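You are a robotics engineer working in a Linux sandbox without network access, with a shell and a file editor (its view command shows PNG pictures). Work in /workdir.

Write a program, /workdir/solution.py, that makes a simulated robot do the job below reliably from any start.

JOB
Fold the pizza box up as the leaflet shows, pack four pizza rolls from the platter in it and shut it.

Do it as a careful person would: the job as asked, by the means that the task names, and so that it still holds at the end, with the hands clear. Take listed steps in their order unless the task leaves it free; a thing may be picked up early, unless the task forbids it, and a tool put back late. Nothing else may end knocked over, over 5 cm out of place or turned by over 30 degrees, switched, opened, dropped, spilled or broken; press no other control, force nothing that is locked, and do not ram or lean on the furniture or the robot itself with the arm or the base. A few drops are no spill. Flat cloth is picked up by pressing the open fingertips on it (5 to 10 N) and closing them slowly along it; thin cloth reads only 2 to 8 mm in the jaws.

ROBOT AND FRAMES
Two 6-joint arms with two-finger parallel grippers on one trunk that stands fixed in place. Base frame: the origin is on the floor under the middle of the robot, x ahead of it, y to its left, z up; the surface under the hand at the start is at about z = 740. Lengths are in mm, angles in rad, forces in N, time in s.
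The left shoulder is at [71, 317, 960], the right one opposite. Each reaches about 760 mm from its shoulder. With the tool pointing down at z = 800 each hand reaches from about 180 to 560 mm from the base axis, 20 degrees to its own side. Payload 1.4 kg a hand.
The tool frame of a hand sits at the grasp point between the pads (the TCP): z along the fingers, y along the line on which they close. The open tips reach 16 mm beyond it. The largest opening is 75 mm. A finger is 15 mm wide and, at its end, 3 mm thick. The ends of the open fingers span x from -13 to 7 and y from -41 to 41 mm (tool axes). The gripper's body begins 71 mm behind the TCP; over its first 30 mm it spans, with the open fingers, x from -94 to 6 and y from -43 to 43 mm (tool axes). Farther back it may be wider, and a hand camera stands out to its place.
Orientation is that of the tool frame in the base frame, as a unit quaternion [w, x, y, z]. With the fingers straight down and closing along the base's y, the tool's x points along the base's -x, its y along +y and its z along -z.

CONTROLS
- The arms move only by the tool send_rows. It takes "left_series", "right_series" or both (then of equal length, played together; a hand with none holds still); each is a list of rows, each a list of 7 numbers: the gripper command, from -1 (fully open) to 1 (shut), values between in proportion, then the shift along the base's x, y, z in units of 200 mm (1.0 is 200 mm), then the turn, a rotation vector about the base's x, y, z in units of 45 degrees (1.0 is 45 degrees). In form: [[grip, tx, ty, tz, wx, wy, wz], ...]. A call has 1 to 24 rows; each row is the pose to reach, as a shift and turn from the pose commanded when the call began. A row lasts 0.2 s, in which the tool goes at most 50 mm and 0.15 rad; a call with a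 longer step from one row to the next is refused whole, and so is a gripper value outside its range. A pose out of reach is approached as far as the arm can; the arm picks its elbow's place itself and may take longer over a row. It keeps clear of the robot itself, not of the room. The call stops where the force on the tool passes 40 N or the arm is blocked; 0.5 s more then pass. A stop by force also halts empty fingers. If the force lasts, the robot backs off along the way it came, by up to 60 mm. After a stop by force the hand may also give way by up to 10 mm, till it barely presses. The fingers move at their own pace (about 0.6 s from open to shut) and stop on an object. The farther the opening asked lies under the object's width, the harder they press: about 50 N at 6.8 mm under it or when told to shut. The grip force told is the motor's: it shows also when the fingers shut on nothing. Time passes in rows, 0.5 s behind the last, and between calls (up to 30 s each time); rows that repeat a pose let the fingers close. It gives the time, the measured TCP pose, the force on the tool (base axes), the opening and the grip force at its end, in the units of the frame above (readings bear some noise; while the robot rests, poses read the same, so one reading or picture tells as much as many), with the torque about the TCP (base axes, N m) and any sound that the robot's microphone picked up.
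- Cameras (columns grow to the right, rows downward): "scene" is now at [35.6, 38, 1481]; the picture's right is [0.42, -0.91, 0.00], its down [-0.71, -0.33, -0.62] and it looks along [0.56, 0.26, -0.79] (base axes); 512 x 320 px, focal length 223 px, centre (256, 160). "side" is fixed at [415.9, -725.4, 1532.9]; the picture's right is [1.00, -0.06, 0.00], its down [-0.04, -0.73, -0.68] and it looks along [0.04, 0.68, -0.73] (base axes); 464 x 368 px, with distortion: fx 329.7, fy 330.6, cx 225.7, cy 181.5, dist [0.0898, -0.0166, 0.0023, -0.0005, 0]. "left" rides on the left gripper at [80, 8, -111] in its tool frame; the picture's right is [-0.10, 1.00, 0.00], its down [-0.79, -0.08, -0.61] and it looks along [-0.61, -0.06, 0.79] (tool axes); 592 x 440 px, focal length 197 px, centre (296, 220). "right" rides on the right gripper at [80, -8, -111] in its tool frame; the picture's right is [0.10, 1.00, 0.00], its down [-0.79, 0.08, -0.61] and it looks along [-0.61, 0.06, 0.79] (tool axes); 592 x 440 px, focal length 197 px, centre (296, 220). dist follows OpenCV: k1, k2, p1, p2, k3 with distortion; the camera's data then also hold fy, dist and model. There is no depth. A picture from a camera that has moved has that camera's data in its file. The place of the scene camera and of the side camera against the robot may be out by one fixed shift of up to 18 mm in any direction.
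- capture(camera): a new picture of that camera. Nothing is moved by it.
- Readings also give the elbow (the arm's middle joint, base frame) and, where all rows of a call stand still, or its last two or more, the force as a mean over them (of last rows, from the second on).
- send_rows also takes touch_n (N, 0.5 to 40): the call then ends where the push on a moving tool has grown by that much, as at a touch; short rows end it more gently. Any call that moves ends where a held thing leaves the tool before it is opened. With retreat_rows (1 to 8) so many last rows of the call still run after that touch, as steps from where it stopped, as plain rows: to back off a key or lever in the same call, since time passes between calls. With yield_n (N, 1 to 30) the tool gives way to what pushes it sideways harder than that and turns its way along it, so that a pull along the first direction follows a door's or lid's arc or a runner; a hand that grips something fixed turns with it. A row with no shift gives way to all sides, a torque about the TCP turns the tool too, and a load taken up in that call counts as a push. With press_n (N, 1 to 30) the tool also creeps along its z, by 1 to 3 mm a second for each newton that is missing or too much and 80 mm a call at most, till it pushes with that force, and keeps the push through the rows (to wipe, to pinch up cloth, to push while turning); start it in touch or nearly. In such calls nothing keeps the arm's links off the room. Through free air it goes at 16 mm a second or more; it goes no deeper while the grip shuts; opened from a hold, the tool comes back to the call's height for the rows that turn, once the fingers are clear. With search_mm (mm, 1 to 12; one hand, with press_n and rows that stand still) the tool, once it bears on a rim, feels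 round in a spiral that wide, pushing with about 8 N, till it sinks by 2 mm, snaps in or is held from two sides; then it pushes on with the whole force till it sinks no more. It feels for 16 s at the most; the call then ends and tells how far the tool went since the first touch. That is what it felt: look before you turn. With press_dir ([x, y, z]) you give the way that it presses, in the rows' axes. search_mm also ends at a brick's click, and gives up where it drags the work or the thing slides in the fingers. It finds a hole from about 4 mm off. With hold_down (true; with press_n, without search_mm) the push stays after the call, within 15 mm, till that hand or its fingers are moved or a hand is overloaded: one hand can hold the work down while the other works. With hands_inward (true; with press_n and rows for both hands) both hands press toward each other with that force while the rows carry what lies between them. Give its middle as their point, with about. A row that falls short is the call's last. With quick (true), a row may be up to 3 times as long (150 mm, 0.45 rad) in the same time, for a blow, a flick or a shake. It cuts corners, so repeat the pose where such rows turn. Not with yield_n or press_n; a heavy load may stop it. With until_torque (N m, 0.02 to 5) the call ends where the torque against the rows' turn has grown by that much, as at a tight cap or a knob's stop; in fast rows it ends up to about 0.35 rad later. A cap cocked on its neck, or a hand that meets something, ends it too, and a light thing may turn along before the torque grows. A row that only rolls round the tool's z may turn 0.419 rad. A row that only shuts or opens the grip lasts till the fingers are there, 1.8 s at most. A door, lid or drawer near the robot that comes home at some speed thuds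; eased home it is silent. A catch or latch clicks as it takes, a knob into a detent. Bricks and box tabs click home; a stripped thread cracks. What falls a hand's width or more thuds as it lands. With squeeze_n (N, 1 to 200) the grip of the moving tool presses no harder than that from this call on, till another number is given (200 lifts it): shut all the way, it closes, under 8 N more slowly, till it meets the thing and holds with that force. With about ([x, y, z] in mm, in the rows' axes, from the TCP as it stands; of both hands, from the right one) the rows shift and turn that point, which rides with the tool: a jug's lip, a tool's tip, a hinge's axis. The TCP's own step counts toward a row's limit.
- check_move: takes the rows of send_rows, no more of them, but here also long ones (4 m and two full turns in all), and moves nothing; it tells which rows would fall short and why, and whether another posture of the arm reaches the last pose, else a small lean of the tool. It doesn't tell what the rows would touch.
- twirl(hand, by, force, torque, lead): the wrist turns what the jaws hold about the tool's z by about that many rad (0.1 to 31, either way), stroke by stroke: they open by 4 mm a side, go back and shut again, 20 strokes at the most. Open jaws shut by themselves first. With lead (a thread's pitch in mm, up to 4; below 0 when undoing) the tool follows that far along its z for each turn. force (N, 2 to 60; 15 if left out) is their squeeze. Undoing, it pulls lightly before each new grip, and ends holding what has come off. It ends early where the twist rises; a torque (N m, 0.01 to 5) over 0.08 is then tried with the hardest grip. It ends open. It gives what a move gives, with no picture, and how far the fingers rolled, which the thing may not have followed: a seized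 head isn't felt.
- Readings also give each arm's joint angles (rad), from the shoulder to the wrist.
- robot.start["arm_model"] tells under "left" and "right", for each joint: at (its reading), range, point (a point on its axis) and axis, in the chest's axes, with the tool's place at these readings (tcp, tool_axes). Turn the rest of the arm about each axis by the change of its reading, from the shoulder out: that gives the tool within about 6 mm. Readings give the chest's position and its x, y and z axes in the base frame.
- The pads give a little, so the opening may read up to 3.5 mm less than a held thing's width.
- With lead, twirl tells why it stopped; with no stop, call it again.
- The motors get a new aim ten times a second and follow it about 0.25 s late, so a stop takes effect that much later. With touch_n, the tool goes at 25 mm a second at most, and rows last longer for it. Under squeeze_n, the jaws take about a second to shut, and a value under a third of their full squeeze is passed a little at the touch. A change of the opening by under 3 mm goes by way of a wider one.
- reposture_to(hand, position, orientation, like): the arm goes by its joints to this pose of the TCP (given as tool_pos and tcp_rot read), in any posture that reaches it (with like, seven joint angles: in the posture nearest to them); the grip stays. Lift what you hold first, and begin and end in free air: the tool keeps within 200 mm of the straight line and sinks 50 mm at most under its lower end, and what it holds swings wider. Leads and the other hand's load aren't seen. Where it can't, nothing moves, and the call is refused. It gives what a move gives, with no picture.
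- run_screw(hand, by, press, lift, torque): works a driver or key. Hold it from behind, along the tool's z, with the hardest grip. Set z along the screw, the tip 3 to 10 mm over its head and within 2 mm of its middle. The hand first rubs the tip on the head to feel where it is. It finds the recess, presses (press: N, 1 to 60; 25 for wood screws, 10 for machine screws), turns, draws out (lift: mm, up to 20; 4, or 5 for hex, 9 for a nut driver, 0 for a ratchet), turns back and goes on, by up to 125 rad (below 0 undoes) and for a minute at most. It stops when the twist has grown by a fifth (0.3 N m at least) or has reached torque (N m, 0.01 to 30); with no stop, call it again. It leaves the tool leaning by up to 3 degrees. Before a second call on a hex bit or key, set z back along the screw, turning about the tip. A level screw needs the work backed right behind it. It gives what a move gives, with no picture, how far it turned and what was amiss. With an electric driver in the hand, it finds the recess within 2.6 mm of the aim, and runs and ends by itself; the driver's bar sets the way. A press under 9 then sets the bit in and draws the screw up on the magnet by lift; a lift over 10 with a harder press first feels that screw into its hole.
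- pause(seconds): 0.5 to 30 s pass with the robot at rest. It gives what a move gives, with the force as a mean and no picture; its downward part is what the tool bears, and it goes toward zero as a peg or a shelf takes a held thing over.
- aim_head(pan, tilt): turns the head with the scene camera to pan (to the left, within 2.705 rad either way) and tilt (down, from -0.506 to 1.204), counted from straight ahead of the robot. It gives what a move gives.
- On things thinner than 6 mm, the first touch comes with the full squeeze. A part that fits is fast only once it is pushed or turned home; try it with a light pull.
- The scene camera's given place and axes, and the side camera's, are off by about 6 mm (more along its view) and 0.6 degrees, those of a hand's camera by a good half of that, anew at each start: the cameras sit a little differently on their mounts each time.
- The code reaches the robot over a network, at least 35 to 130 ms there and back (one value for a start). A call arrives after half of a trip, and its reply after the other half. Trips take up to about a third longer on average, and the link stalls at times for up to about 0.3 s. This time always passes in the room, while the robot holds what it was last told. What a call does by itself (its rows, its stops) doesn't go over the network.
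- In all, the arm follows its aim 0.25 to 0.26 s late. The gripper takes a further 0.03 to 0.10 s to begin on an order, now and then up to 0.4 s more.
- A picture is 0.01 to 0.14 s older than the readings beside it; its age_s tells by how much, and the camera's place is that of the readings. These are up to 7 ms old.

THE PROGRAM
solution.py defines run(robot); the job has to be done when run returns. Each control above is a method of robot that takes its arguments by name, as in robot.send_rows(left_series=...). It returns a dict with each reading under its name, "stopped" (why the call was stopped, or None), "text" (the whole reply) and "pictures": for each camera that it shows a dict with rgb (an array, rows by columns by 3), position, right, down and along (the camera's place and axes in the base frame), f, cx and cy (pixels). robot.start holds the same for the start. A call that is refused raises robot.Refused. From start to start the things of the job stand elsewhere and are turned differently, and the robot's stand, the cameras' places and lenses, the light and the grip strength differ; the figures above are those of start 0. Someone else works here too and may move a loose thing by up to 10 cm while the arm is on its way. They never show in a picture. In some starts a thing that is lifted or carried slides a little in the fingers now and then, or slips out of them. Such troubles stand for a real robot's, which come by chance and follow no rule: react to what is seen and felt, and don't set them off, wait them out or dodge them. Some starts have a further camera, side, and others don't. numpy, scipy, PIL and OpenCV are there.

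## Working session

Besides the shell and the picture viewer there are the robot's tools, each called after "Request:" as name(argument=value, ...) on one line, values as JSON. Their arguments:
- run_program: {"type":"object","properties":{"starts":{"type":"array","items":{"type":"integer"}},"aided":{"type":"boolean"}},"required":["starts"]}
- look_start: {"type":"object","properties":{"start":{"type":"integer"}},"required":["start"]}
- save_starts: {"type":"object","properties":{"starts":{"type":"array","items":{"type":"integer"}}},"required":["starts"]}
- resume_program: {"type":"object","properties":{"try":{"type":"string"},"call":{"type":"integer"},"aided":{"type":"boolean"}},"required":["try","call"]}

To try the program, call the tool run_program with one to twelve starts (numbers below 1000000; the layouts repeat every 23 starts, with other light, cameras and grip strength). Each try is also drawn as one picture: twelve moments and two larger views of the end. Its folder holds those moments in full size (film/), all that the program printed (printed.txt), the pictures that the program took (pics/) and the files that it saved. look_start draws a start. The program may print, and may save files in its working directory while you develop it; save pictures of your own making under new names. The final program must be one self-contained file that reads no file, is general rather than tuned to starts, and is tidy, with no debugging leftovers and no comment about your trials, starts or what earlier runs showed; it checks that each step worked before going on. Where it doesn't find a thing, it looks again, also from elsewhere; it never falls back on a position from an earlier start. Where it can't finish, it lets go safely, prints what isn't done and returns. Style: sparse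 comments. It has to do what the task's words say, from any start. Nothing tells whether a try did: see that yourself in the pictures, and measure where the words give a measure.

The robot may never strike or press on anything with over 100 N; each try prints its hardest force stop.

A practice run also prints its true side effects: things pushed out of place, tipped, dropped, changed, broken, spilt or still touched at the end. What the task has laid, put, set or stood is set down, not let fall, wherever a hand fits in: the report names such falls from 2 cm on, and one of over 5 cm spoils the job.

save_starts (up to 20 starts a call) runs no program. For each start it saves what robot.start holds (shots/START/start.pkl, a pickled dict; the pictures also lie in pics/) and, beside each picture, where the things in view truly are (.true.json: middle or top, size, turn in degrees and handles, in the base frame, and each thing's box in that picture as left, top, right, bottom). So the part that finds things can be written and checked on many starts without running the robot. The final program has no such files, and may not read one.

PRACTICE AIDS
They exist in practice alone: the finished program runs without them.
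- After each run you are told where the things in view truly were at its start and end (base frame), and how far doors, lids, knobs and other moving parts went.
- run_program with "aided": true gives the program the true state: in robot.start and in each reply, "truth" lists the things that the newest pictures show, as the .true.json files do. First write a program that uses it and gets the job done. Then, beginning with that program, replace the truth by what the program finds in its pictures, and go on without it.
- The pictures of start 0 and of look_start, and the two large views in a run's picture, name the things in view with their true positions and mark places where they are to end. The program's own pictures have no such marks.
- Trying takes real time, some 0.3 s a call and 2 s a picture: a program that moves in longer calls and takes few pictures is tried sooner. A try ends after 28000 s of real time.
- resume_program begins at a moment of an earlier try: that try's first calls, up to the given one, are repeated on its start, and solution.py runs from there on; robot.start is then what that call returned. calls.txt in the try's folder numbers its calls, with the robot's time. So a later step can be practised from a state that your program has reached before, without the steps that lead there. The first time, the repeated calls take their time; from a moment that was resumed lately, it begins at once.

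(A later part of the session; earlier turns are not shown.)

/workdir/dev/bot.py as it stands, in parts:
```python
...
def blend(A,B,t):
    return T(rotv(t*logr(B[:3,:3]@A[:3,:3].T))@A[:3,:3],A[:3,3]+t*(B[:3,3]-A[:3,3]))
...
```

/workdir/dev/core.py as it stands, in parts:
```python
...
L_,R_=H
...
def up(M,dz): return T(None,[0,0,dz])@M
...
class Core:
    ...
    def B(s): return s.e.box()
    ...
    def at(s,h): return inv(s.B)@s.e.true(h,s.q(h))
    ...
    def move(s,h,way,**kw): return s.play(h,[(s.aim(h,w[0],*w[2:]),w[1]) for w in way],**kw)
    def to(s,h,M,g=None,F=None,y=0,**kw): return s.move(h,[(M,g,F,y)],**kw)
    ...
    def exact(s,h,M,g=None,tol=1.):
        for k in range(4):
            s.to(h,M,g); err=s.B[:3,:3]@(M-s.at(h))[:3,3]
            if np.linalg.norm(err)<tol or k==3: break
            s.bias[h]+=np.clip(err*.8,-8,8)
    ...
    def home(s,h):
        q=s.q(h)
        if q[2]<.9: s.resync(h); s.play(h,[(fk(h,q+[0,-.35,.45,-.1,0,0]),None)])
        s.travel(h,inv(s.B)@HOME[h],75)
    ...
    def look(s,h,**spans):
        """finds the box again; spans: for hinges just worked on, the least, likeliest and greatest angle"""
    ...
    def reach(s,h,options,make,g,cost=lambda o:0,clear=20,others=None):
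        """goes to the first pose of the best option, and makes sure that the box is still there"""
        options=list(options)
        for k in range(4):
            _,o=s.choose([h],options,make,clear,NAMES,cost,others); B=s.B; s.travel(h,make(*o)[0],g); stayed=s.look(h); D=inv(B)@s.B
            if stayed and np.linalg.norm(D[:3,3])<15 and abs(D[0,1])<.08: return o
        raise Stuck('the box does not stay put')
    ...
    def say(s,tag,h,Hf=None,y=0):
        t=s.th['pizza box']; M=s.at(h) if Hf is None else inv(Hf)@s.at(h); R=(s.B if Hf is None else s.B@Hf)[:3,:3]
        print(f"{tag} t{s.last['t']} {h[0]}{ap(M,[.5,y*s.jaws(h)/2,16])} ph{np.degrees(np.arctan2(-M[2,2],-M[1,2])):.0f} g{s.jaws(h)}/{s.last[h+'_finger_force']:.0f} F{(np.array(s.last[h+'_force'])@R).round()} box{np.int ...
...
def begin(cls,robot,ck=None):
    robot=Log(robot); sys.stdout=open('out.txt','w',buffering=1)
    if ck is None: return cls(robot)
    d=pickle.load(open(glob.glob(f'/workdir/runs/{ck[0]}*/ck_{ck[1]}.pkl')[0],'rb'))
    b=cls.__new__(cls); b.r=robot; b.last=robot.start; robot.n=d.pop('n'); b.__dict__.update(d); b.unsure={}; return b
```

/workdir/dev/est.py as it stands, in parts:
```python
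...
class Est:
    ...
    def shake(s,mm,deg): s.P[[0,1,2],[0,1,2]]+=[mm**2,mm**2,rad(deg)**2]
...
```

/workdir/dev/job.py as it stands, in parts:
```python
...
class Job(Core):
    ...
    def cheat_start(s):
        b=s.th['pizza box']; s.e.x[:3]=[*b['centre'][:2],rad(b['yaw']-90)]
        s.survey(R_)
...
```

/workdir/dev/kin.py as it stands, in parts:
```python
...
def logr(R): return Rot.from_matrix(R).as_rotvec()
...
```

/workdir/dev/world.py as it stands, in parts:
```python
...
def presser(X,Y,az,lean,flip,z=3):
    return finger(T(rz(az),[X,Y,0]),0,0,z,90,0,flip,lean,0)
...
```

```bash
cd /workdir; for r in 044 049 052 058 060 061; do echo == $r; cat runs/${r}*/out.txt | cut -c1-200 | tail -45; done
```

```text
== 044
hold t154.1 l[186.7   1.1   2.3] ph90 g0.0/34 F[ 1. -1.  8.] box[ 380 -194  741],2,0 fS=82
nFE 0 0 162 t171.3 r[57.8 82.3 30.2] ph90 g2.2/52 F[ 1. -1.  2.] box[ 378 -195  741],1,0 nFE=160 nS=91
ear nFE 81.0 84.0
fFE 1 24 162 t192.6 r[ 51.5 -75.3  30.3] ph90 g2.2/52 F[ 2. -1.  2.] box[ 380 -195  741],2,0 fFE=159 fS=90
ear fFE 85.0 84.5
fBE 1 0 162 t215.4 r[-51.7 -75.4  33. ] ph90 g2.2/52 F[-1.  1. -0.] box[ 379 -196  742],1,0 fBE=160 fS=89
ear fBE 86.0 83.9
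nBE 0 0 162 t239.1 r[-57.5  80.3  32.3] ph90 g2.2/52 F[ 0. -1. -1.] box[ 380 -196  742],2,0 nBE=161 nS=90
ear nBE 85.0 84.9
MARK ears 160
front (0, -20) (-68, 1, 0)
  look 34 l [236, 226, 216] (261, 0.84, 2.1) hand [-0.2 -0.7  0. ] box [ 1.3  0.8 -0.5] nBE:84/71 
pitched t255.5 r[-73.7  92.5  30.8] ph87 g2.2/52 F[3. 1. 3.] box[ 380 -197  755],2,8 nS=87 nFE=84 fFE=84
under t257.5 l[ 4.9 88.6 13.5] ph45 g0.0/35 F[-1.  2.  1.] box[ 380 -197  754],2,8 nS=87 fFE=84 nFE=84
down t258.6 r[-69.6  92.3  26.8] ph87 g2.2/52 F[-4. -1.  9.] box[ 380 -196  743],2,1 IW=4 WT=4 nS=88 FW=9 fFE=84 nFE=84
(86, 25) t259.6 l[ 3.5 92.6 18.5] ph47 g0.0/35 F[ 1. -1. -2.] box[ 381 -196  742],2,1 IW=4 WT=5 nS=87 FW=9 fFE=84 nFE=84
(80, 40) t260.5 l[ 2.9 90.8 30.4] ph48 g0.0/35 F[-2.  2. -4.] box[ 381 -196  744],2,1 IW=5 WT=6 nS=89 FW=12 fFE=84 nFE=84
(68, 55) t261.5 l[ 5.2 84.8 41.4] ph49 g0.0/35 F[-1.  4. -3.] box[ 382 -197  745],1,1 IW=8 WT=9 nS=89 FW=16 fFE=84 nFE=84
(53, 69) t262.7 l[10.  70.7 58.3] ph49 g0.0/34 F[-1.  4. -0.] box[ 383 -199  742],0,0 IW=9 WT=11 nS=87 FW=28 fFE=84 nFE=84
(35, 79) t263.9 l[ 9.3 47.1 72.5] ph48 g0.0/35 F[-1.  3. -0.] box[ 384 -200  742],0,0 IW=8 WT=9 nS=87 FW=47 fFE=84 nFE=85
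(15, 85) t265.1 l[ 7.8 25.5 81.5] ph47 g0.0/35 F[-2.  3.  0.] box[ 384 -200  742],0,0 IW=7 WT=8 nS=87 FW=64 nFE=87 fFE=84
(-6, 85) t266.3 l[ 5.9  4.2 80.5] ph47 g0.0/34 F[ 2. -0. -1.] box[ 384 -200  742],0,0 IW=6 WT=7 FW=80 nS=87 nFE=89 fFE=88 fS=81
(-24, 77) t267.3 l[  7.1 -14.4  78.1] ph46 g0.0/35 F[-1.  4.  3.] box[ 384 -200  742],0,0 IW=8 WT=11 FW=91 nS=87 nFE=91 fFE=91 fS=81
((-35, 64), (1.5, 36)) t268.9 l[ 10.3 -28.3  72.4] ph53 g45.5/0 F[-3.  6.  5.] box[ 387 -203  741],-1,0 WT=29 IW=12 FW=91 nS=87 nFE=106 fFE=96 fS=81
((-39, 50), (1.5, 24)) t270.0 l[ 10.5 -36.1  64. ] ph56 g48.5/0 F[-7.  9.  6.] box[ 387 -204  741],-1,0 WT=50 IW=12 FW=91 nS=87 nFE=109 fFE=98 fS=81
((-36, 35), (1.5, 17)) t271.0 l[ 10.7 -38.6  59.1] ph62 g41.4/0 F[-0.  3.  7.] box[ 387 -204  741],-1,0 WT=60 IW=15 FW=91 nS=87 nFE=109 fFE=99 fS=83
((-27, 23), (1.5, 16)) t272.2 l[ 11.1 -38.1  55.1] ph73 g29.2/0 F[-7. 10.  8.] box[ 387 -204  741],-1,0 WT=65 IW=18 FW=91 nS=87 nFE=105 fFE=99 fS=85
((-15, 16), (1.5, 15)) t273.2 l[ 12.7 -28.5  53.8] ph83 g16.3/0 F[-4.  7.  8.] box[ 387 -204  741],-1,0 WT=68 IW=17 FW=91 nS=87 nFE=102 fFE=99 fS=85
((-8, 14), (1.5, 14)) t274.0 l[ 14.2 -25.   53.8] ph86 g8.5/0 F[-4.  5. 10.] box[ 387 -204  741],-1,0 WT=68 IW=16 FW=91 nS=87 nFE=100 fFE=98 fS=85
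shut t275.2 l[ 14.9 -22.9  54.9] ph85 g0.0/40 F[-1.  2.  9.] box[ 387 -204  741],-1,0 WT=68 IW=15 FW=89 nS=87 nFE=91 fFE=97 fS=85
open t276.2 l[ 13.5 -13.1  51.4] ph88 g34.8/0 F[-2.  1.  8.] box[ 387 -204  741],-1,0 WT=74 IW=18 FW=91 nS=87 nFE=96 fFE=98 fS=87
  look 35 l [102, 78, 78, 62, -6, -46, 77] (135, 0.7, 13.4) hand [-1.3  3.2 -4.4] box [-3.5  4.5 -2.7] IW:90/11 WT:90/47 nBE:84/71 FW:92/76 nS:94/87 fS:87/82 
end t280.6 r[-78.7  89.1  74. ] ph88 g30.0/0 F[-2. -4. -1.] box[ 387 -214  741],-1,0 IW=10 WT=45 FW=69 nS=84 nFE=89 fFE=88 fS=82
MARK front 192
== 049
front (0, -20) (-68, 1, 0)
  look 34 l [233, 229, 211] (258, 0.84, 2.7) hand [-0.6 -0.7  0.3] box [ 1.7  0.5 -0.7] nBE:84/72 
pitched t255.6 r[-73.2  91.4  31.3] ph87 g2.2/52 F[1. 3. 3.] box[ 381 -197  755],2,8 nS=87 nFE=84 fFE=84
under t257.6 l[ 4.9 88.4 13.6] ph45 g0.0/35 F[ 0.  1. -1.] box[ 381 -197  755],2,8 nS=87 fFE=84 nFE=84
down t258.8 r[-69.9  91.4  27.4] ph87 g2.2/52 F[-2.  2. 10.] box[ 381 -196  743],2,1 IW=4 WT=4 nS=87 FW=7 fFE=84 nFE=84
[80. 17.] t260.8 l[ 7.9 87.5 16.4] ph47 g0.0/35 F[ 4.  2. -3.] box[ 382 -197  743],1,1 IW=5 WT=5 nS=87 FW=9 fFE=84 nFE=84
[73. 38.] t262.8 l[ 6.1 72.5 40.9] ph45 g0.0/35 F[-0.  4. -3.] box[ 383 -199  742],1,1 IW=10 WT=11 nS=87 FW=21 nFE=84 fFE=84
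[61. 55.] t264.6 l[ 1.3 58.9 57.2] ph44 g0.0/34 F[ 2.  1. -2.] box[ 383 -199  742],1,0 IW=7 WT=8 nS=87 FW=36 nFE=84 fFE=84
[44. 69.] t266.4 l[ 2.3 45.  69.2] ph46 g0.0/35 F[0. 1. 2.] box[ 383 -199  742],1,0 IW=7 WT=8 nS=87 FW=49 nFE=85 fFE=84
[25. 78.] t267.5 l[ 4.1 25.3 82.8] ph45 g0.0/34 F[-1.  1.  2.] box[ 383 -199  742],1,0 IW=6 WT=8 nS=87 FW=65 nFE=87 fFE=84
[ 4. 82.] t269.2 l[ 7.9  0.4 90.2] ph44 g0.0/35 F[-4.  5.  2.] box[ 384 -199  742],1,0 IW=6 WT=7 nS=87 FW=82 fFE=88 nFE=89 fS=81
[-13.  80.] t271.0 l[  7.1 -14.1  85.9] ph44 g0.0/35 F[-5.  7.  5.] box[ 384 -199  742],1,0 IW=7 WT=9 nS=87 FW=91 fFE=91 nFE=90 fS=81
[-22.  74.] [-3. -0. -5.] t274.0 l[  6.7 -22.1  79. ] ph35 g51.8/1 F[3. 2. 5.] box[ 384 -200  741],1,0 WT=18 IW=12 FW=91 nS=87 fFE=92 nFE=95 fS=81
[-26.  65.] [-1.  0. -6.] t276.5 l[  6.4 -26.4  70.9] ph41 g50.7/2 F[ 3. -2.  4.] box[ 384 -200  741],1,0 WT=33 IW=12 FW=91 nS=87 fFE=94 nFE=97 fS=81
[-31.  52.] [ 0.  0. -7.] t279.1 l[  5.8 -32.4  54.5] ph52 g44.0/2 F[-2.  1.  9.] box[ 384 -200  741],1,0 WT=66 IW=13 FW=91 nS=87 fFE=99 nFE=95 fS=85
[-29.  39.] [  0.  -0. -10.] t281.7 l[  6.8 -31.3  43.4] ph61 g37.4/2 F[ 1. -1.  9.] box[ 384 -200  741],1,0 WT=82 FW=91 IW=23 fFE=98 nFE=95 nS=88 fS=89
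[-24  24] [ 4.  1. -2.] t284.5 l[ -1.2 -17.5  14.8] ph74 g30.0/2 F[ 4. -8.  1.] box[ 381 -196  743],3,1 FW=89 IW=80 WT=85 nFE=90 fFE=90 nS=89 fS=89
   > 285.7 ['stopped in row 3 (left hand): the held thing left the tool; the commanded pose is now the measured one']
[-16  15] [0. 0. 0.] t285.7 l[ -2.8 -18.6  17.6] ph81 g20.4/2 F[ 2. -5.  0.] box[ 378 -194  742],3,0 IW=80 FW=89 WT=84 nFE=90 fFE=90 nS=89 fS=89
MARK front 203
   > 289.5 ['stopped in row 2 (left hand): the held thing left the tool; the commanded pose is now the measured one']
shut t289.5 l[ 5.6 -7.9 18.5] ph89 g12.6/3 F[ 1. -2.  1.] box[ 384 -197  744],2,1 IW=105 FW=90 WT=70 nFE=90 fFE=90 nS=88 fS=88
shut t293.7 l[ 4.2 -0.2 31. ] ph90 g8.9/31 F[-0. -0. -2.] box[ 384 -190  752],2,4 IW=109 FW=90 WT=71 nFE=90 fFE=90 nS=90 fS=88
roll4 t294.5 l[ 3.  -1.9 28.8] ph93 g8.9/30 F[ 5. -4.  1.] box[ 384 -191  751],2,4 IW=107 FW=90 WT=73 nFE=90 fFE=90 nS=90 fS=88
roll8 t295.8 l[ 3.1 -4.3 25.5] ph96 g9.6/31 F[-1.  4.  3.] box[ 384 -194  749],1,3 IW=104 FW=90 WT=76 nFE=90 fFE=90 nS=90 fS=89
REACH left -0.03
   > 297.2 ['heard: click, click']
roll12 t297.2 l[ 2.1 -7.7 22. ] ph98 g10.7/33 F[0. 4. 5.] box[ 383 -198  746],1,2 IW=101 FW=90 WT=80 nFE=90 fFE=90 nS=90 fS=89
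roll16 t298.5 l[ 0.6 -7.3 21.7] ph100 g11.8/33 F[2. 3. 7.] box[ 382 -198  746],1,2 IW=100 FW=90 WT=80 nFE=90 fFE=90 nS=90 fS=89
roll20 t299.8 l[-3.9 -5.2 19.6] ph101 g12.6/32 F[2. 2. 8.] box[ 380 -196  745],2,2 IW=100 FW=90 WT=80 nFE=90 fFE=90 nS=90 fS=89
roll24 t301.1 l[-8.2 -2.9 16.6] ph103 g13.7/31 F[ 1.  2. 12.] box[ 377 -195  744],3,2 IW=100 FW=90 WT=80 nFE=90 fFE=90 nS=90 fS=89
open t302.1 l[-8.4  1.2 11.8] ph104 g34.8/0 F[ 1.  2. -3.] box[ 378 -195  742],3,1 FW=90 IW=100 WT=80 nFE=90 fFE=90 nS=88 fS=89
up t303.1 l[ 14.  -12.8  88. ] ph93 g34.8/0 F[-2.  2. -1.] box[ 378 -195  743],3,1 WT=80 nS=88 IW=100 FW=90 fFE=90 nFE=90 fS=89
  look 35 l [111, 111, 123] (170, 0.74, 13.0) hand [-1.5  1.  -8.2] box [-14.5  13.    2.3] nBE:84/72 WT:90/80 IW:90/100 FW:94/90 nFE:95/90 
end t306.0 r[-80.6  78.8  80.4] ph87 g30.0/0 F[ 1. -1. -2.] box[ 378 -195  741],3,0 WT=80 IW=100 FW=90 nS=88 nFE=90 fS=89
MARK seat 219
== 052
shifted t321.7 r[29.2 49.7 26.3] ph89 g2.2/52 F[-1.  2.  1.] box[ 426 -192  742],-1,0 nS=89
pinch fW (-10, 0) N21 sq13 phi86 a0.1 86.7 [-21.9   1.3] g67.7/0 F[ 3. 20.] | 87.2 [-16.3   0.3] g55.1/15 F[ 5. 20.] | g35.9 a7.3 => 7.3
  choose 0.3 right (-10, 0) 0.09 9
pinch fW (-10, 0) N21 sq13 phi85.2 a7.3 85.6 [-22.2   1.4] g67.7/0 F[-6. 21.] | 87.1 [-12.6  -0.6] g52.9/6 F[ 0. 20.] | g36.3 a24.4 => 19.9
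  look 42 r [69] (92, 0.78, 6.9) hand [ 1.3 -0.6  0.9] box [-3.1  0.9 -2.3] fW:20/20 nBE:65/72 
crimp fW (-40, 0, 84, 147) l 13 g 30
shut t367.5 r[-41.1   8.6  28.5] ph82 g2.2/52 F[-0. -4. 11.] box[ 423 -189  742],-4,0 fW=79
held t374.9 r[-39.1 -17.7  19.2] ph149 g1.9/52 F[-0.  0.  2.] box[ 429 -192  741],-3,0 fW=149
pinch nW (-10, 1) N21 sq13 phi86 a0.5 86.3 [-19.6   3.5] g67.0/0 F[-1. 22.] | 87.6 [-10.8   1.5] g55.1/6 F[ 0. 23.] | g39.2 a36.5 => 17.4
crimp nW (20, 1, 75, 120) l 11 g 21
shut t401.9 r[18.  10.8 17.2] ph70 g6.7/52 F[ 0.  5. 14.] box[ 442 -192  742],-3,0 nW=43
held t409.3 r[ 20.5 -19.6  27.2] ph118 g1.9/51 F[-0. -1.  2.] box[ 439 -192  742],-5,0 nW=117
squeeze nW (-10, 0) d 40 end 18.7
rolled t429.9 r[ -6.7 -43.7   0.2] ph121 g51.4/0 F[ 0.  6. 22.] box[ 434 -190  742],-4,0 nW=95
shut t431.9 r[ -6.2 -44.7  -0.5] ph121 g15.9/0 F[ 0.  5. 19.] box[ 435 -190  742],-4,0 nW=159
held t435.5 r[ -6.  -44.7  -0.5] ph121 g15.9/0 F[ 0.  7. 20.] box[ 435 -190  742],-4,0 nW=159
pinch FL (0, 1) N21 sq13 phi86 a0.4 87.5 [-20.2  -0.2] g66.6/0 F[-2. 21.] | 87.3 [-19.5  -0.2] g58.8/9 F[ 2. 20.] | g43.3 a38.2 => 18.3
crimp FL (0, 1, 84, 134) l 12 g 30
shut t464.2 r[ 0.9  7.3 28.5] ph81 g2.2/52 F[ 1. -2. 11.] box[ 436 -184  742],-5,0 FL=78
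held t471.7 r[ -0.9 -19.5  23.6] ph134 g1.9/52 F[ 1. -0.  2.] box[ 436 -189  741],-4,0 FL=134
squeeze FL (0, 1) d 40 end 18.7
rolled t483.7 r[ -0.1 -44.7   1.1] ph119 g45.5/0 F[-0.  3. 21.] box[ 438 -189  742],-5,0 FL=108
shut t485.5 r[ -0.4 -45.6   0.9] ph120 g15.5/0 F[-2.  5. 22.] box[ 438 -189  741],-5,0 FL=163
held t489.1 r[ -0.3 -45.6   0.8] ph120 g15.5/0 F[ 1.  6. 22.] box[ 438 -189  741],-5,0 FL=163
MARK wings 343
shifted t503.6 r[ 33.2 173.2  24.1] ph88 g2.2/52 F[ 1. -3. -1.] box[ 362 -161  741],0,0 nS=89
MARK placed 354
rear (1, 15, 52) (0, 0, -15)
pitched t524.8 l[95.9 -6.2 25.8] ph75 g8.5/52 F[-5. -5.  0.] box[ 363 -158  751],0,6 FL=93 fW=85 nW=91
under t528.8 r[ -6.6 219.8   6.4] ph53 g0.0/39 F[ 6. -3.  2.] box[ 364 -156  751],0,5 FL=93 nW=91 fW=85
down t529.8 l[94.3 -7.  24.6] ph75 g8.5/52 F[8. 7. 4.] box[ 365 -156  741],0,0 FL=93 LID=3 nW=91 fW=85
[205.  36.] t530.8 r[ -7.1 215.7  30.1] ph54 g0.0/39 F[-6.  8. -3.] box[ 365 -156  741],0,0 FL=93 LID=6 nW=91 fW=85
[193.  70.] t532.0 r[ -8.  205.5  63.1] ph54 g0.0/39 F[-1.  5. -2.] box[ 365 -156  741],0,0 FL=93 LID=11 nW=91 fW=85
[170. 106.] t533.2 r[ -7.9 185.6  99.5] ph55 g0.0/40 F[-3.  8. -0.] box[ 366 -156  741],0,0 FL=93 LID=23 nW=91 fW=85
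[138. 138.] t534.4 r[ -7.9 146.6 132.7] ph53 g0.0/40 F[-3.  5.  1.] box[ 366 -155  741],0,0 FL=93 LID=40 fW=85 nW=91
[101. 161.] t535.6 r[ -6.6 106.3 155.5] ph53 g0.0/39 F[-5.  6. -0.] box[ 366 -155  742],0,0 FL=93 LID=54 nW=91 fW=85
[ 63. 174.] t536.8 r[ -6.6  69.  168.5] ph53 g0.0/40 F[-2.  3.  0.] box[ 366 -155  742],0,0 FL=93 LID=69 nW=91 fW=85
[ 25. 178.] t537.9 r[ -6.3  29.4 175.2] ph53 g0.0/39 F[-3.  3.  0.] box[ 366 -155  741],0,0 FL=93 LID=84 nW=91 fW=85
[ -6. 178.] t539.1 r[ -5.7   0.1 175. ] ph53 g0.0/39 F[-1.  3.  1.] box[ 366 -155  742],0,0 FL=93 LID=91 nW=91 fW=84
[-31. 175.] t540.1 r[-12.3 -11.  175.1] ph55 g0.0/39 F[-1.  8.  4.] box[ 372 -146  741],1,0 FL=93 LID=91 nW=91 fW=84
left t543.7 r[ -4.8 197.7 165.3] ph52 g0.0/39 F[ 5. -5. -1.] box[ 369 -152  741],0,0 FL=93 LID=41 nW=91 fW=84
end t545.5 l[95.  -5.8 69.7] ph76 g29.6/0 F[ 1.  0. -0.] box[ 369 -152  741],0,0 FL=93 LID=41 nW=91 fW=84
  look 60 l [65, 75, 70, 42, 48, 51, -30] (91, 0.52, 0.6) hand [-0.6 -0.6  0.1] box [ 1.6 -1.   0.6] WT:80/76 LID:4/41 nW:96/91 LOST
  look 61 l [86, 87, 100] (187, 0.78, 1.0) hand [-1.4 -2.6  2.6] box [-0.8  1.1  0.7] WT:80/76 nBE:72/90 LID:-3/41 nW:96/91 
MARK rear 385
== 058
[(array([-26. , -22.7,  13.1]), 0), (array([-22. ,  45.4,  13.1]), 0), (array([ 41. , -23.7,  13.1]), 0), (array([443.7, -67.8,  14.1]), 0)]
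pack [437.9 -68.7] (33, 33) 12 -90 -135 [0.3, 0.09, 36, 9]
 seen [[442.1 -80. ]] [  4.2 -11.3]
grip t692.0 l[442.4 -80.8   6.9] ph78 g45.1/6 F[-0. -1.  1.] box[ 355 -174  741],-1,0 FL=55 nW=88 LID=3 fW=82 nBE=74
lift t693.5 l[443.3 -78.9  70.1] ph79 g40.3/7 F[-1. -2. -0.] box[ 355 -174  741],-1,0 FL=55 nW=88 LID=3 fW=82 nBE=74
  look 76 l [146, 144, 135, 121, 109, 119, 19] (187, 0.7, 4.5) hand [-0.1 -0.6 -0.2] box [ 1.3  2.5 -0.1]  
down t700.9 l[32.6 31.9  9.5] ph81 g40.3/7 F[-8. -5. -1.] box[ 355 -174  741],-1,0 nBE=74 fBE=84 FL=55
[(array([-28.5, -21.5,  13.1]), 0), (array([-24.6,  46.6,  13.1]), 0), (array([ 38.5, -22.4,  13.1]), 0), (array([39.4, 44.6, 13.1]), 0)]
MARK packed 488
  choose -0.04 right (1, 15) 0.19 2
shut (1, 15) (0, 0)
[3. 4.] BW 1 piv[359.0, -313.0, 742.0] t725.1 r[ -8.  211.9  16.7] ph46 g0.0/37 F[-1.  5.  0.] box[ 358 -169  741],0,0 FL=58 LID=8 nW=88 fW=82
[24.  4.] BW 15 piv[359.0, -314.0, 757.0] t728.1 r[ -4.9 179.1  96.8] ph44 g0.0/36 F[-4.  3. -2.] box[ 359 -171  743],0,1 FL=55 LID=18 nW=88 fW=82
[46.  4.] BW 20 piv[359.0, -315.0, 772.0] t730.6 r[ -5.1 137.1 155.9] ph45 g0.0/37 F[-1.  4. -1.] box[ 359 -173  749],0,4 FL=55 LID=33 nW=88 fW=82
[67.  4.] BW 18 piv[360.0, -315.0, 765.0] t732.6 r[ -3.5  65.6 180.2] ph45 g0.0/37 F[ 2. -2. -1.] box[ 359 -173  746],0,3 FL=55 LID=63 nW=88 fW=82
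[89.  4.] BW 16 piv[359.0, -315.0, 755.0] t734.5 r[ -5.1  -4.5 177.2] ph45 g0.0/37 F[ 0.  2. -0.] box[ 359 -173  742],0,0 FL=55 LID=90 nW=88 fW=82
[89 15] BW 19 piv[376.0, -308.0, 757.0] t736.4 r[-16.5 -18.  177.2] ph50 g0.0/37 F[-1.  9.  6.] box[ 366 -166  741],4,0 FL=55 LID=89 nW=88 fW=82
[89 25] BW 20 piv[389.0, -296.0, 759.0] t738.2 r[-25.3 -30.1 169.4] ph55 g0.0/37 F[-0.  9.  7.] box[ 370 -155  742],8,0 FL=55 LID=88 nW=88 fW=82
[89 35] BW 27 piv[390.0, -284.0, 780.0] t740.0 r[-26.6 -43.9 157.4] ph59 g0.0/37 F[-2. 11.  8.] box[ 370 -147  749],8,5 LID=87 FL=55 nW=88 fW=82
[89 45] BW 33 piv[397.0, -275.0, 794.0] t741.9 r[-37.9 -52.6 148.4] ph63 g0.0/37 F[-4. 16.  9.] box[ 373 -141  755],10,8 LID=85 FL=55 fW=81 nW=88 BW=25 fBE=89
[89 54] BW 30 piv[410.0, -268.0, 777.0] t743.7 r[-48.1 -53.4 133.8] ph69 g0.0/37 F[-2. 17.  7.] box[ 377 -134  747],14,3 LID=84 FL=55 fW=81 nW=88 BW=28 fBE=89
[89 61] BW 29 piv[419.0, -262.0, 765.0] t745.5 r[-55.4 -55.7 124.4] ph72 g0.0/36 F[-5. 19. 11.] box[ 380 -130  741],16,0 LID=82 FL=55 fW=81 nW=88 BW=30 fBE=89
[89 67] BW 31 piv[419.0, -261.0, 767.0] t747.3 r[-58.5 -57.  122. ] ph75 g0.0/36 F[ 2. 18. 15.] box[ 380 -129  741],16,0 LID=81 FL=55 fW=81 nW=88 BW=32 fBE=89
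  look 78 l [-35, -38, -18, 0, 29] (51, 0.48, 0.4) hand [ 0.   0.4 -0.1] box [27.4 41.4 16.7] WT:80/76 LID:67/81 fW:86/81 BW:90/32 fBE:84/89 LOST
  choose -2.14 left (0, 1, 35) 0.43 -2
RESYNC [  6.7  43.4 -12.3]
   > 753.4 ['left hand out of reach, approached as far as the arm can: row 5 (row 5: the arm would meet the other arm; short by 9.0 mm and 0.07 rad)']
RESYNC [-102.4   11.3 -135.9]
   > 754.5 ['left hand out of reach, approached as far as the arm can: row 2 (row 2: the arm would meet the other arm; short by 12.0 mm and 0.017 rad)']
  look 79 l [0, 0, 0, -1, -5, 0, 0] (0, 0.0, 0.0) hand [0. 0. 0.] box [0. 0. 0.] LID:55/67 FL:55/41 fW:86/81 BW:90/20 nBE:73/90 WT:80/75 LOST
  choose -5.33 left (0, 1, 35) -0.08 0
RESYNC [-69.6   8.7 -89.3]
REACH left -0.08
   > 756.4 ['left hand out of reach, approached as far as the arm can: row 1 (row 1: the arm would meet the other arm; short by 26.0 mm and 0.035 rad)']
RESYNC [  -8.8   34.8 -126.1]
   > 757.2 ['left hand out of reach, approached as far as the arm can: row 1 (row 1: the arm would meet the other arm; short by 33.0 mm and 0.052 rad)']
  look 80 l [0, 0, 0, -3, 0, 0, 0] (0, 0.0, 0.0) hand [0. 0. 0.] box [0. 0. 0.] LID:55/67 FL:55/41 fW:86/81 BW:90/20 nBE:73/90 WT:80/75 LOST
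RESYNC [  -8.8   34.8 -126.1]
  look 81 l [0, 0, 0, -5, -6, -5, -6] (3, 0.27, 0.0) hand [ 0. -0.  0.] box [-0.9  0.9  0.5] LID:67/71 fW:86/81 nBE:73/90 BW:90/17 WT:80/75 LOST
  choose -5.34 left (315, 0, 35) -0.08 0
REACH left -0.08
   > 770.3 ['left hand out of reach, approached as far as the arm can: row 4 (row 4: the arm would meet the other arm; short by 18.0 mm and 0.0 rad)']
RESYNC [-81.2  15.9 -67.4]
   > 771.1 ['left hand out of reach, approached as far as the arm can: row 1 (row 1: the arm would meet the other arm; short by 36.0 mm and 0.035 rad)']
  look 82 l [0, 0, 0, 0, 0, 0, 0] (7, 0.39, 0.8) hand [ 0.1  0.  -0. ] box [-5.3  1.   2.9] LID:79/76 nBE:73/90 fW:86/81 BW:90/8 WT:80/75 LOST
== 060
shifted t547.4 r[-51.4 105.3  24.5] ph89 g2.2/51 F[ 1. -1. -0.] box[ 416 -188  742],0,0 nS=89
squeeze fW (-10, 1) d 40 end 18.7
rolled t559.0 r[-10.2 -46.   -1.1] ph120 g41.8/0 F[-2. -2. 20.] box[ 417 -188  742],0,0 fW=111
   > 561.1 ['stopped in row 5 (right hand): the arm was blocked (hand on something outside); the commanded pose is now the measured one']
shut t561.1 r[ -7.2 -25.2  11.6] ph125 g17.0/1 F[-1.  1. -1.] box[ 414 -187  741],-1,0 fW=114
held t564.6 r[ -7.6 -26.8  10.4] ph125 g17.0/2 F[-1.  1.  0.] box[ 414 -187  742],-1,0 fW=116
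  look 66 r [62, 60, 56] (96, 0.72, 3.1) hand [ 0.8 -0.3  0.6] box [-3.5  3.2 -1.8] fW:92/84 
RESYNC [ 0.2 20.  12.8]
shifted t577.4 r[-20.3 148.6  26.9] ph88 g2.2/53 F[-0. -2. -1.] box[ 355 -157  742],-1,0 nS=88
nBE 0 0 162 t595.5 r[-59.8  79.4  32.5] ph90 g2.2/52 F[ 0. -1. -1.] box[ 355 -156  742],-1,0 nBE=161 nS=90
ear nBE 87.0 83.3
rock (0, 0, 15)
rock20 t610.0 r[-24.7  92.3  52.6] ph88 g2.2/52 F[ 3. -2.  2.] box[ 354 -163  773],0,18 nBE=83 BW=18 fBE=84 nW=88
rock40 t611.4 r[-46.9  92.   75.7] ph88 g2.2/52 F[ 2. -3.  6.] box[ 355 -180  802],0,39 nBE=84 BW=39 fBE=84 nW=88
rock60 t612.8 r[-76.2  90.8  90.7] ph87 g2.2/52 F[3. 1. 6.] box[ 356 -206  824],0,59 nBE=87 BW=59 nW=88 fBE=87
rock60 t614.6 r[-75.9  90.4  90.8] ph87 g2.2/52 F[3. 5. 8.] box[ 356 -207  824],-1,59 nBE=87 BW=59 nW=88 fBE=87
back t618.0 r[-8.6 92.7 25.3] ph88 g2.2/52 F[-3.  1.  2.] box[ 354 -155  742],0,0 nBE=87 BW=19 fBE=87 nW=88
19.461741978483733 BW -0 piv[355.0, -297.0, 741.0]
MARK rock 436
== 061
 seen [[423.7 -87. ]] [  3.1 -14.1]
   > 708.1 ['stopped in row 2 (left hand): the held thing left the tool; the commanded pose is now the measured one']
   > 709.2 ['stopped in row 2 (left hand): the held thing left the tool; the commanded pose is now the measured one']
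   > 710.5 ['stopped in row 2 (left hand): the held thing left the tool; the commanded pose is now the measured one']
[(56, 55.9, 0.0), (52, 52.2, 0.1), (49, 52.2, 0.1), (46, 49.2, 0.1), (43, 45.1, 12.2)]
lift t711.5 l[425.7 -84.9  74.3] ph78 g43.3/4 F[-1.  1. -4.] box[ 354 -155  741],0,0 FL=55 nW=88 fW=84 nBE=87
  look 77 l [142, 134, 132, 114, 31, 7, 67] (186, 0.68, 1.9) hand [-0.1 -0.8 -0.1] box [1.3 3.  0.2]  
down t718.8 l[32.2 31.7  9.5] ph81 g43.3/4 F[9. 6. 3.] box[ 354 -155  741],0,0 nBE=87 BW=19 fBE=87
[(array([-28.5, -22.3,  13.1]), 0), (array([-28.4,  43.7,  13.1]), 0), (array([ 39.5, -21.5,  13.1]), 0), (array([41.6, 45.5, 13.1]), 0)]
MARK packed 512
shut (1, 15) (0, 0)
[18.  4.] BW 24 piv[354.0, -300.0, 761.0] t743.4 r[ -5.  193.4  72.4] ph45 g0.0/40 F[ 0.  0. -1.] box[ 354 -160  741],0,0 FL=55 fW=84 nW=88
[36.  4.] BW 36 piv[354.0, -295.0, 770.0] t745.1 r[ -5.1 165.2 128.4] ph45 g0.0/40 F[-2.  3. -2.] box[ 354 -160  741],0,0 FL=55 LID=3 fW=84 nW=88
[53.  4.] BW 50 piv[354.0, -287.0, 778.0] t746.9 r[ -5.1 112.3 168.5] ph45 g0.0/40 F[-2.  2. -1.] box[ 354 -160  741],0,0 FL=55 LID=8 fW=84 nW=88
[71.  4.] BW 65 piv[354.0, -276.0, 785.0] t748.5 r[ -4.7  53.7 181.6] ph45 g0.0/40 F[-3.  3. -0.] box[ 354 -160  741],0,0 FL=55 LID=10 fW=84 nW=88
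[89.  4.] BW 84 piv[354.0, -262.0, 789.0] t750.1 r[ -5.1  -4.2 177.1] ph45 g0.0/40 F[-3.  3. -0.] box[ 354 -160  741],0,0 LID=10 FL=55 fW=84 nW=88
[89 15] BW 90 piv[354.0, -256.0, 789.0] t751.3 r[ -4.9 -27.6 173.3] ph49 g0.0/40 F[1. 2. 1.] box[ 354 -160  741],0,0 LID=11 FL=55 fW=84 nW=88
[89 25] BW 90 piv[354.0, -256.0, 789.0] t752.3 r[ -5.  -47.9 166.3] ph51 g0.0/40 F[-1.  2.  1.] box[ 354 -160  741],0,0 LID=21 FL=55 fW=84 nW=88
[89 35] BW 90 piv[354.0, -256.0, 789.0] t753.3 r[ -4.7 -67.6 156.2] ph54 g0.0/41 F[-2.  2.  2.] box[ 354 -160  741],0,0 LID=31 FL=55 fW=84 nW=88
[89 45] BW 90 piv[354.0, -256.0, 789.0] t754.3 r[ -4.4 -84.3 143.9] ph58 g0.0/40 F[4. 2. 2.] box[ 354 -160  741],0,0 LID=41 FL=55 fW=84 nW=88
[89 54] BW 90 piv[354.0, -256.0, 789.0] t756.1 r[ -4.7 -97.7 128.8] ph59 g0.0/40 F[-1.  1.  1.] box[ 354 -160  741],0,0 LID=50 FL=55 fW=86 nW=88 BW=90
[89 61] BW 90 piv[354.0, -256.0, 789.0] t757.2 r[  -4.9 -106.8  115.9] ph62 g0.0/40 F[6. 1. 2.] box[ 354 -160  741],0,0 LID=58 FL=55 fW=86 nW=88 BW=90
[89 67] BW 90 piv[354.0, -256.0, 789.0] t758.1 r[  -4.9 -112.5  105. ] ph63 g0.0/40 F[2. 0. 2.] box[ 354 -160  741],0,0 LID=64 FL=55 fW=86 nW=88
  look 79 l [5, 4, 3, 2, 0, -17, -17] (19, 0.4, 0.8) hand [ 0.7 -0.4  0.7] box [-0.8  0.  -0.1] LID:69/64 LOST
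  choose -3.91 left (0, 1, 35) 0.56 -28
   > 766.7 ['left hand out of reach, approached as far as the arm can: row 11 (row 11: the arm would meet the other arm; short by 36.0 mm and 0.07 rad)']
RESYNC [-60.8   1.5 -82.3]
   > 767.5 ['left hand out of reach, approached as far as the arm can: row 1 (row 1: the arm would meet the other arm; short by 34.0 mm and 0.07 rad)']
  look 80 l [7, 7, 6, 0, 4, -1, 4] (10, 0.91, 0.1) hand [ 0.2  0.2 -0.2] box [-2.8 -1.7 -0.1] LID:73/64 LOST
  choose -5.34 left (45, 1, 35) -0.08 0
RESYNC [-60.8   1.5 -82.3]
REACH left -0.08
   > 776.4 ['left hand out of reach, approached as far as the arm can: row 13 (row 13: the arm would meet the other arm; short by 30.0 mm and 0.035 rad)']
RESYNC [ -84.3   74.1 -141.3]
   > 777.2 ['left hand out of reach, approached as far as the arm can: row 1 (row 1: the arm would meet the other arm; short by 38.0 mm and 0.035 rad)']
  look 81 l [-3, -3, -2, 0, 0, 0, 0] (0, 0.0, 0.0) hand [0. 0. 0.] box [ 134.  -134.   -26.5] LID:64/64 LOST
RESYNC [ -84.2   74.1 -141.2]
  look 82 l [22, 21, 19, -28, -19, -22, 17] (80, 0.56, 0.9) hand [ 0.   0.  -0.6] box [-0.3  3.4  0.9] LID:68/67 LOST
  choose -5.35 left (0, 1, 35) -0.08 0
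TIGHT left -1.0 [ -2. -66.]
REACH left -0.08
   > 788.6 ["left hand out of reach, approached as far as the arm can: row 16 (row 16: the arm would meet the robot's body; short by 42.0 mm and 0.122 rad)"]
RESYNC [  89.3 -155.3  -82.2]
   > 789.5 ["left hand out of reach, approached as far as the arm can: row 1 (row 1: the arm would meet the robot's body; short by 32.0 mm and 0.105 rad)"]
  look 83 l [12, 12, 10, 12, -3, -11, -13] (27, 0.64, 0.4) hand [-0.2  0.4 -0.2] box [-0.7 -4.6  0.9] LID:66/64 LOST
```

```bash
cd /workdir/dev; cat > exp.py <<'E'
from job import *
def drag(s,goal,X=0,N=8):
    h=R_; D=inv(s.B)@goal; W=[blend(np.eye(4),D,t) for t in np.linspace(0,1,int(max(np.linalg.norm(D[:3,3])/15,abs(logr(D[:3,:3])[2])/.05))+2)]
    pose=lambda az,z=3:presser(X,0,az,0,0,z)
    o=s.reach(h,[(a,) for a in range(0,360,15)],lambda az:[pose(az,40)]+[w@pose(az) for w in(W[0],W[len(W)//2],W[-1])],75)
    M=pose(*o); s.exact(h,up(M,8),75,2); s.move(h,[(M,75,[0,0,-k*N]) for k in(0,.5,1)]); s.say(f'press {o}',h); A=s.at(h)
    n=len(W)//2
    for part in(W[1:n],W[n:]):
        s.move(h,[(w@M,75,[0,0,-N]) for w in part]); C=s.B@s.at(h)@inv(A); s.say(f'dragged {C[:2,3]} {np.degrees(np.arctan2(C[1,0],C[0,0]))-90:.0f}',h)
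    s.to(h,up(s.at(h),45)); s.e.x[:3]=[*C[:2,3],np.arctan2(C[1,0],C[0,0])]; s.e.shake(15,12); s.loud=1; s.look(h); s.say('after',h)
def run(robot):
    s=begin(Job,robot); s.home(L_); s.cheat_start(); s.say('start',R_)
    for k in range(2): drag(s,T(rz(90),[385,-195,740]))
E
cat ../tmp/pl.py | head -30; cat ../tmp/loc.py | head -30
```

```text
import sys,itertools,time; sys.path.insert(0,'dev')
from world import *
np.set_printoptions(precision=1,suppress=True)
def plan(B,ang,n,hp,xs,spots):
    hh=H[hp=='left']; Hf=crease(ang,n); w=WIDTH[n[-1]]; push=[]; hold=[]
    for x,fl,p in itertools.product(xs,(0,1),(-15,0,15)):
        x=(x-Hf[0,3])*Hf[0,0] if n!="FL" else x
        Q,m=iks(hp,[B@finger(Hf,x,y,z,phi,30,fl,p) for a,y,z,phi in wipe_path(w,5,165)[::4]])
        if m<.05: continue
        P,r=spheres(hp,Q,30); c=to_room(P,r).min()
        if c>5: push.append((round(x*Hf[0,0]+Hf[0,3]) if n!="FL" else x,fl,p,round(m,2),round(c),P,r))
    for (X,Y),az,lean,fl in itertools.product(spots,range(0,360,30),(0,15,28,40),(0,1)):
        q,m=ik(hh,B@presser(X,Y,az,lean,fl))
        if m<.1: continue
        P,r=spheres(hh,q,75); d=to_card(P,r,B,ang)[0]; c=min(to_room(P,r).min(),d[r>5].min())
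        if c>4: hold.append((X,Y,az,lean,fl,round(m,2),round(c),P,r))
    res=[]
    for a in push:
        for b in hold:
            d=to_arm(a[-2],a[-1],b[-2],b[-1]).min(); lever=abs(a[0]-b[0]) if n!='FL' else abs(a[0]*Hf[1,0]-b[1])
            res.append((min(d,35)-lever*.15-abs(a[2])*.3-b[3]*.1,round(d),round(lever),a[:-2],b[:-2]))
    print(n,hp,len(push),len(hold),max(res)[1:] if res else None)
for c in ((400,-200,0),(440,-230,0),(400,-230,-15)):
    B=T(rz(90+c[2]),[c[0],c[1],740]); print(c)
    sp=[(X,Y) for X in(0,50) for Y in(-50,0,50)]
    for hp in H:
        plan(B,angles(),'fS',hp,(-50,0,50),sp); plan(B,angles(fS=90),'nS',hp,(-50,0,50),sp)
for c in ((400,-110,0),(440,-110,0),(400,-40,0),(400,-110,-20)):
    B=T(rz(90+c[2]),[c[0],c[1],740]); print(c)
    A=angles(**{n:90 for n in('nS','fS','nFE','fFE','nBE','fBE','FW','WT','IW')})
import sys,glob,time; sys.path.insert(0,'dev')
from core import *
def shots(run,ck):
    d=glob.glob('runs/'+run+'*')[0]; e0=pickle.load(open(glob.glob('runs/'+ck[0]+'*')[0]+f'/ck_{ck[1]}.pkl','rb'))['e']; th={}
    for n,kw,r in load(d):
        if 'left_finger_gap' in r: last=r
        fresh={t['name'].replace('pizza box ',''):t for t in r.get('truth') or []}; th.update(fresh)
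        if n!='capture' or kw['camera'] not in e0.TC: continue
        h=kw['camera']; e=copy.deepcopy(e0); q=ik(h,pose_of(last,h))[0]; e.moved(h,q); b=th['pizza box']
        if b['tilt']>1 : continue
        A={SH[k]:t['now'] for k,t in th.items() if k in SH}
        for k in HINGES: e.guess(k,A.get(k,0),1.5)
        p=r['pictures'][h]; yield last['t'],h,q,Pic(p,np.zeros(p['rgb'].shape[:2],np.uint8)),e,np.array([*b['centre'][:2],rad(b['yaw']%360-90)]),A,[SH[k] for k in fresh if k in SH]
if __name__=='__main__':
  rng=np.random.default_rng(0); bad=0;N=0; t0=time.time()
  for run in('039','043'):
    for t,h,q,pic,e,X,A,_ in list(shots(run,('043','ears')))[::2]:
        X0=X+[*rng.uniform(-80,80,2),rng.uniform(-.5,.5)]; c=locate(pic,e.camera(h,q,e.x)[0],e.x[ANG],X0,126,40); res=[]
        for v in c:
            f=copy.deepcopy(e); f.place(v[1:],8,3); n,share,chi=f.update(h,q,pic); res.append((n*(1.5-.5/max(share,.1))-.3*chi,n,share,f))
        b=max(res,key=lambda t:t[0]); err=(b[-1].x[:3]-X)*[1,1,57.3]; N+=1
        if abs(err).max()>6 or b[2]<.7: bad+=1; print(run,t,h,'coarse',(c[0][1:]-X)*[1,1,57.3],[round(v[0]) for v in c],'fine',err,b[1:3],[round(r[0]) for r in res])
  print(bad,N,(time.time()-t0)/N)
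```

Request:
run_program(starts=[3,8], aided=true)

```text
start 3: the program ran to its end; ended at 35 s after 25 calls; force stops 0; side effects: none; picture: runs/066_start3/film.png
truly, at the start (base frame, mm): pizza box middle [484.0, -270.0, 741.0], turned 137.0 degrees; pizza roll middle [625.0, 213.0, 754.0], turned 44.0 degrees; pizza box inside top [483.0, -271.0, 743.0], turned 137.0 degrees; pizza roll middle [588.0, 136.0, 754.0], turned 124.0 degrees; pizza roll middle [503.0, 178.0, 754.0], turned -36.0 degrees; pizza roll middle [541.0, 255.0, 754.0], turned -116.0 degrees; pizza box right side middle [399.0, -191.0, 741.0], turned to 0.0 degrees (shut 90.0, open 0.0); pizza box right back ear middle [318.0, -279.0, 741.0], turned to 0.0 degrees (shut 90.0, open 0.0); pizza box right front ear middle [483.0, -102.0, 741.0], turned to -0.0 degrees (shut 90.0, open 0.0); pizza box back wall middle [402.0, -358.0, 741.0], turned to -0.0 degrees (shut 90.0, open 0.0); pizza box front wall middle [566.0, -182.0, 741.0], turned to -0.0 degrees (shut 90.0, open 0.0); pizza box wall top middle [585.0, -161.0, 741.0], turned to -0.0 degrees (shut 90.0, open 0.0); pizza box right lid wing middle [244.0, -373.0, 741.0], turned to 0.0 degrees (shut 90.0, open 0.0); pizza box inner wall middle [603.0, -142.0, 741.0], turned to 0.0 degrees (shut 90.0, open 0.0); pizza box left side middle [569.0, -349.0, 741.0], turned to 0.0 degrees (shut 90.0, open 0.0); pizza box lid middle [323.0, -443.0, 741.0], turned to 0.0 degrees (shut 90.0, open 0.0)
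truly, at the end (base frame, mm): pizza box middle [419.0, -231.0, 741.0], turned 144.0 degrees; pizza roll middle [625.0, 213.0, 754.0], turned 44.0 degrees; pizza box inside top [418.0, -233.0, 743.0], turned 144.0 degrees; pizza roll middle [588.0, 136.0, 754.0], turned 124.0 degrees; pizza roll middle [503.0, 178.0, 754.0], turned -36.0 degrees; pizza roll middle [541.0, 255.0, 754.0], turned -116.0 degrees; pizza box right side middle [325.0, -163.0, 742.0], turned to 0.1 degrees (shut 90.0, open 0.0); pizza box front wall middle [490.0, -134.0, 742.0], turned to 0.0 degrees (shut 90.0, open 0.0); pizza box wall top middle [506.0, -112.0, 742.0], turned to 0.0 degrees (shut 90.0, open 0.0); pizza box back wall middle [348.0, -329.0, 741.0], turned to 0.0 degrees (shut 90.0, open 0.0); pizza box left side middle [513.0, -299.0, 742.0], turned to 0.1 degrees (shut 90.0, open 0.0); pizza box right front ear middle [398.0, -64.0, 742.0], turned to 0.0 degrees (shut 90.0, open 0.0); pizza box inner wall middle [522.0, -90.0, 742.0], turned to -0.0 degrees (shut 90.0, open 0.0); pizza box right back ear middle [255.0, -261.0, 742.0], turned to 0.1 degrees (shut 90.0, open 0.0); pizza box left front ear middle [584.0, -200.0, 742.0], turned to 0.0 degrees (shut 90.0, open 0.0); pizza box left back ear middle [442.0, -397.0, 742.0], turned to 0.1 degrees (shut 90.0, open 0.0)
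truly, parts that move: pizza box right side turns from 90 (shut) to 0 (open) degrees: 0 at the start, 0 to 0.1 on the way, 0.1 at the end; pizza box right back ear turns from 90 (shut) to 0 (open) degrees: 0 at the start, 0 to 0.1 on the way, 0.1 at the end; pizza box right front ear turns from 90 (shut) to 0 (open) degrees: -0 at the start, -0 to -0 on the way, 0 at the end; pizza box back wall turns from 90 (shut) to 0 (open) degrees: -0 at the start, -0 to -0 on the way, 0 at the end; pizza box front wall turns from 90 (shut) to 0 (open) degrees: -0 at the start, -0 to -0 on the way, 0 at the end; pizza box wall top turns from 90 (shut) to 0 (open) degrees: -0 at the start, -0 to -0 on the way, 0 at the end; pizza box right lid wing turns from 90 (shut) to 0 (open) degrees: 0 at the start, 0 to 0 on the way, 0 at the end; pizza box inner wall turns from 90 (shut) to 0 (open) degrees: 0 at the start, 0 to 0 on the way, -0 at the end

start 8: the program ran to its end; ended at 38 s after 27 calls; force stops 0; side effects: none; picture: runs/066_start8/film.png
truly, at the start (base frame, mm): pizza box middle [403.0, -276.0, 741.0], turned -142.0 degrees; pizza roll middle [357.0, 193.0, 754.0], turned -39.0 degrees; pizza box inside top [404.0, -277.0, 743.0], turned -142.0 degrees; pizza roll middle [398.0, 268.0, 754.0], turned -119.0 degrees; pizza roll middle [481.0, 222.0, 754.0], turned 41.0 degrees; pizza roll middle [439.0, 147.0, 754.0], turned 121.0 degrees; pizza box front wall middle [329.0, -180.0, 741.0], turned to -0.0 degrees (shut 90.0, open 0.0); pizza box wall top middle [312.0, -158.0, 741.0], turned to -0.0 degrees (shut 90.0, open 0.0); pizza box inner wall middle [295.0, -137.0, 741.0], turned to 0.0 degrees (shut 90.0, open 0.0); platter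 middle [419.0, 207.0, 745.0], turned -119.0 degrees; pizza box left front ear middle [419.0, -108.0, 741.0], turned to -0.0 degrees (shut 90.0, open 0.0); pizza box right front ear middle [236.0, -249.0, 741.0], turned to -0.0 degrees (shut 90.0, open 0.0); pizza box left side middle [494.0, -205.0, 741.0], turned to 0.0 degrees (shut 90.0, open 0.0); pizza box right side middle [311.0, -346.0, 741.0], turned to 0.0 degrees (shut 90.0, open 0.0); pizza box back wall middle [476.0, -371.0, 741.0], turned to -0.0 degrees (shut 90.0, open 0.0); pizza box left back ear middle [567.0, -300.0, 741.0], turned to 0.0 degrees (shut 90.0, open 0.0)
truly, at the end (base frame, mm): pizza box middle [398.0, -210.0, 741.0], turned -147.0 degrees; pizza roll middle [357.0, 193.0, 754.0], turned -39.0 degrees; pizza box inside top [399.0, -211.0, 743.0], turned -147.0 degrees; pizza roll middle [398.0, 268.0, 754.0], turned -119.0 degrees; pizza roll middle [481.0, 222.0, 754.0], turned 41.0 degrees; pizza roll middle [439.0, 147.0, 754.0], turned 121.0 degrees; pizza box right side middle [301.0, -273.0, 742.0], turned to 0.2 degrees (shut 90.0, open 0.0); pizza box back wall middle [464.0, -311.0, 741.0], turned to 0.0 degrees (shut 90.0, open 0.0); pizza box left side middle [495.0, -146.0, 742.0], turned to 0.2 degrees (shut 90.0, open 0.0); pizza box front wall middle [332.0, -109.0, 742.0], turned to 0.0 degrees (shut 90.0, open 0.0); pizza box right back ear middle [367.0, -374.0, 742.0], turned to 0.2 degrees (shut 90.0, open 0.0); pizza box wall top middle [317.0, -86.0, 742.0], turned to 0.0 degrees (shut 90.0, open 0.0); pizza box left back ear middle [560.0, -247.0, 742.0], turned to 0.2 degrees (shut 90.0, open 0.0); pizza box right front ear middle [234.0, -171.0, 742.0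], turned to 0.0 degrees (shut 90.0, open 0.0); pizza box left front ear middle [427.0, -44.0, 742.0], turned to 0.0 degrees (shut 90.0, open 0.0); pizza box inner wall middle [302.0, -63.0, 742.0], turned to 0.0 degrees (shut 90.0, open 0.0)
truly, parts that move: pizza box front wall turns from 90 (shut) to 0 (open) degrees: -0 at the start, -0 to 0.1 on the way, 0 at the end; pizza box wall top turns from 90 (shut) to 0 (open) degrees: -0 at the start, -0 to -0 on the way, 0 at the end; pizza box inner wall turns from 90 (shut) to 0 (open) degrees: 0 at the start, 0 to 0 on the way, 0 at the end; pizza box left front ear turns from 90 (shut) to 0 (open) degrees: -0 at the start, -0 to -0 on the way, 0 at the end; pizza box right front ear turns from 90 (shut) to 0 (open) degrees: -0 at the start, -0 to -0 on the way, 0 at the end; pizza box left side turns from 90 (shut) to 0 (open) degrees: 0 at the start, 0 to 0.2 on the way, 0.2 at the end; pizza box right side turns from 90 (shut) to 0 (open) degrees: 0 at the start, 0 to 0.2 on the way, 0.2 at the end; pizza box back wall turns from 90 (shut) to 0 (open) degrees: -0 at the start, -0 to 0.2 on the way, 0 at the end
```

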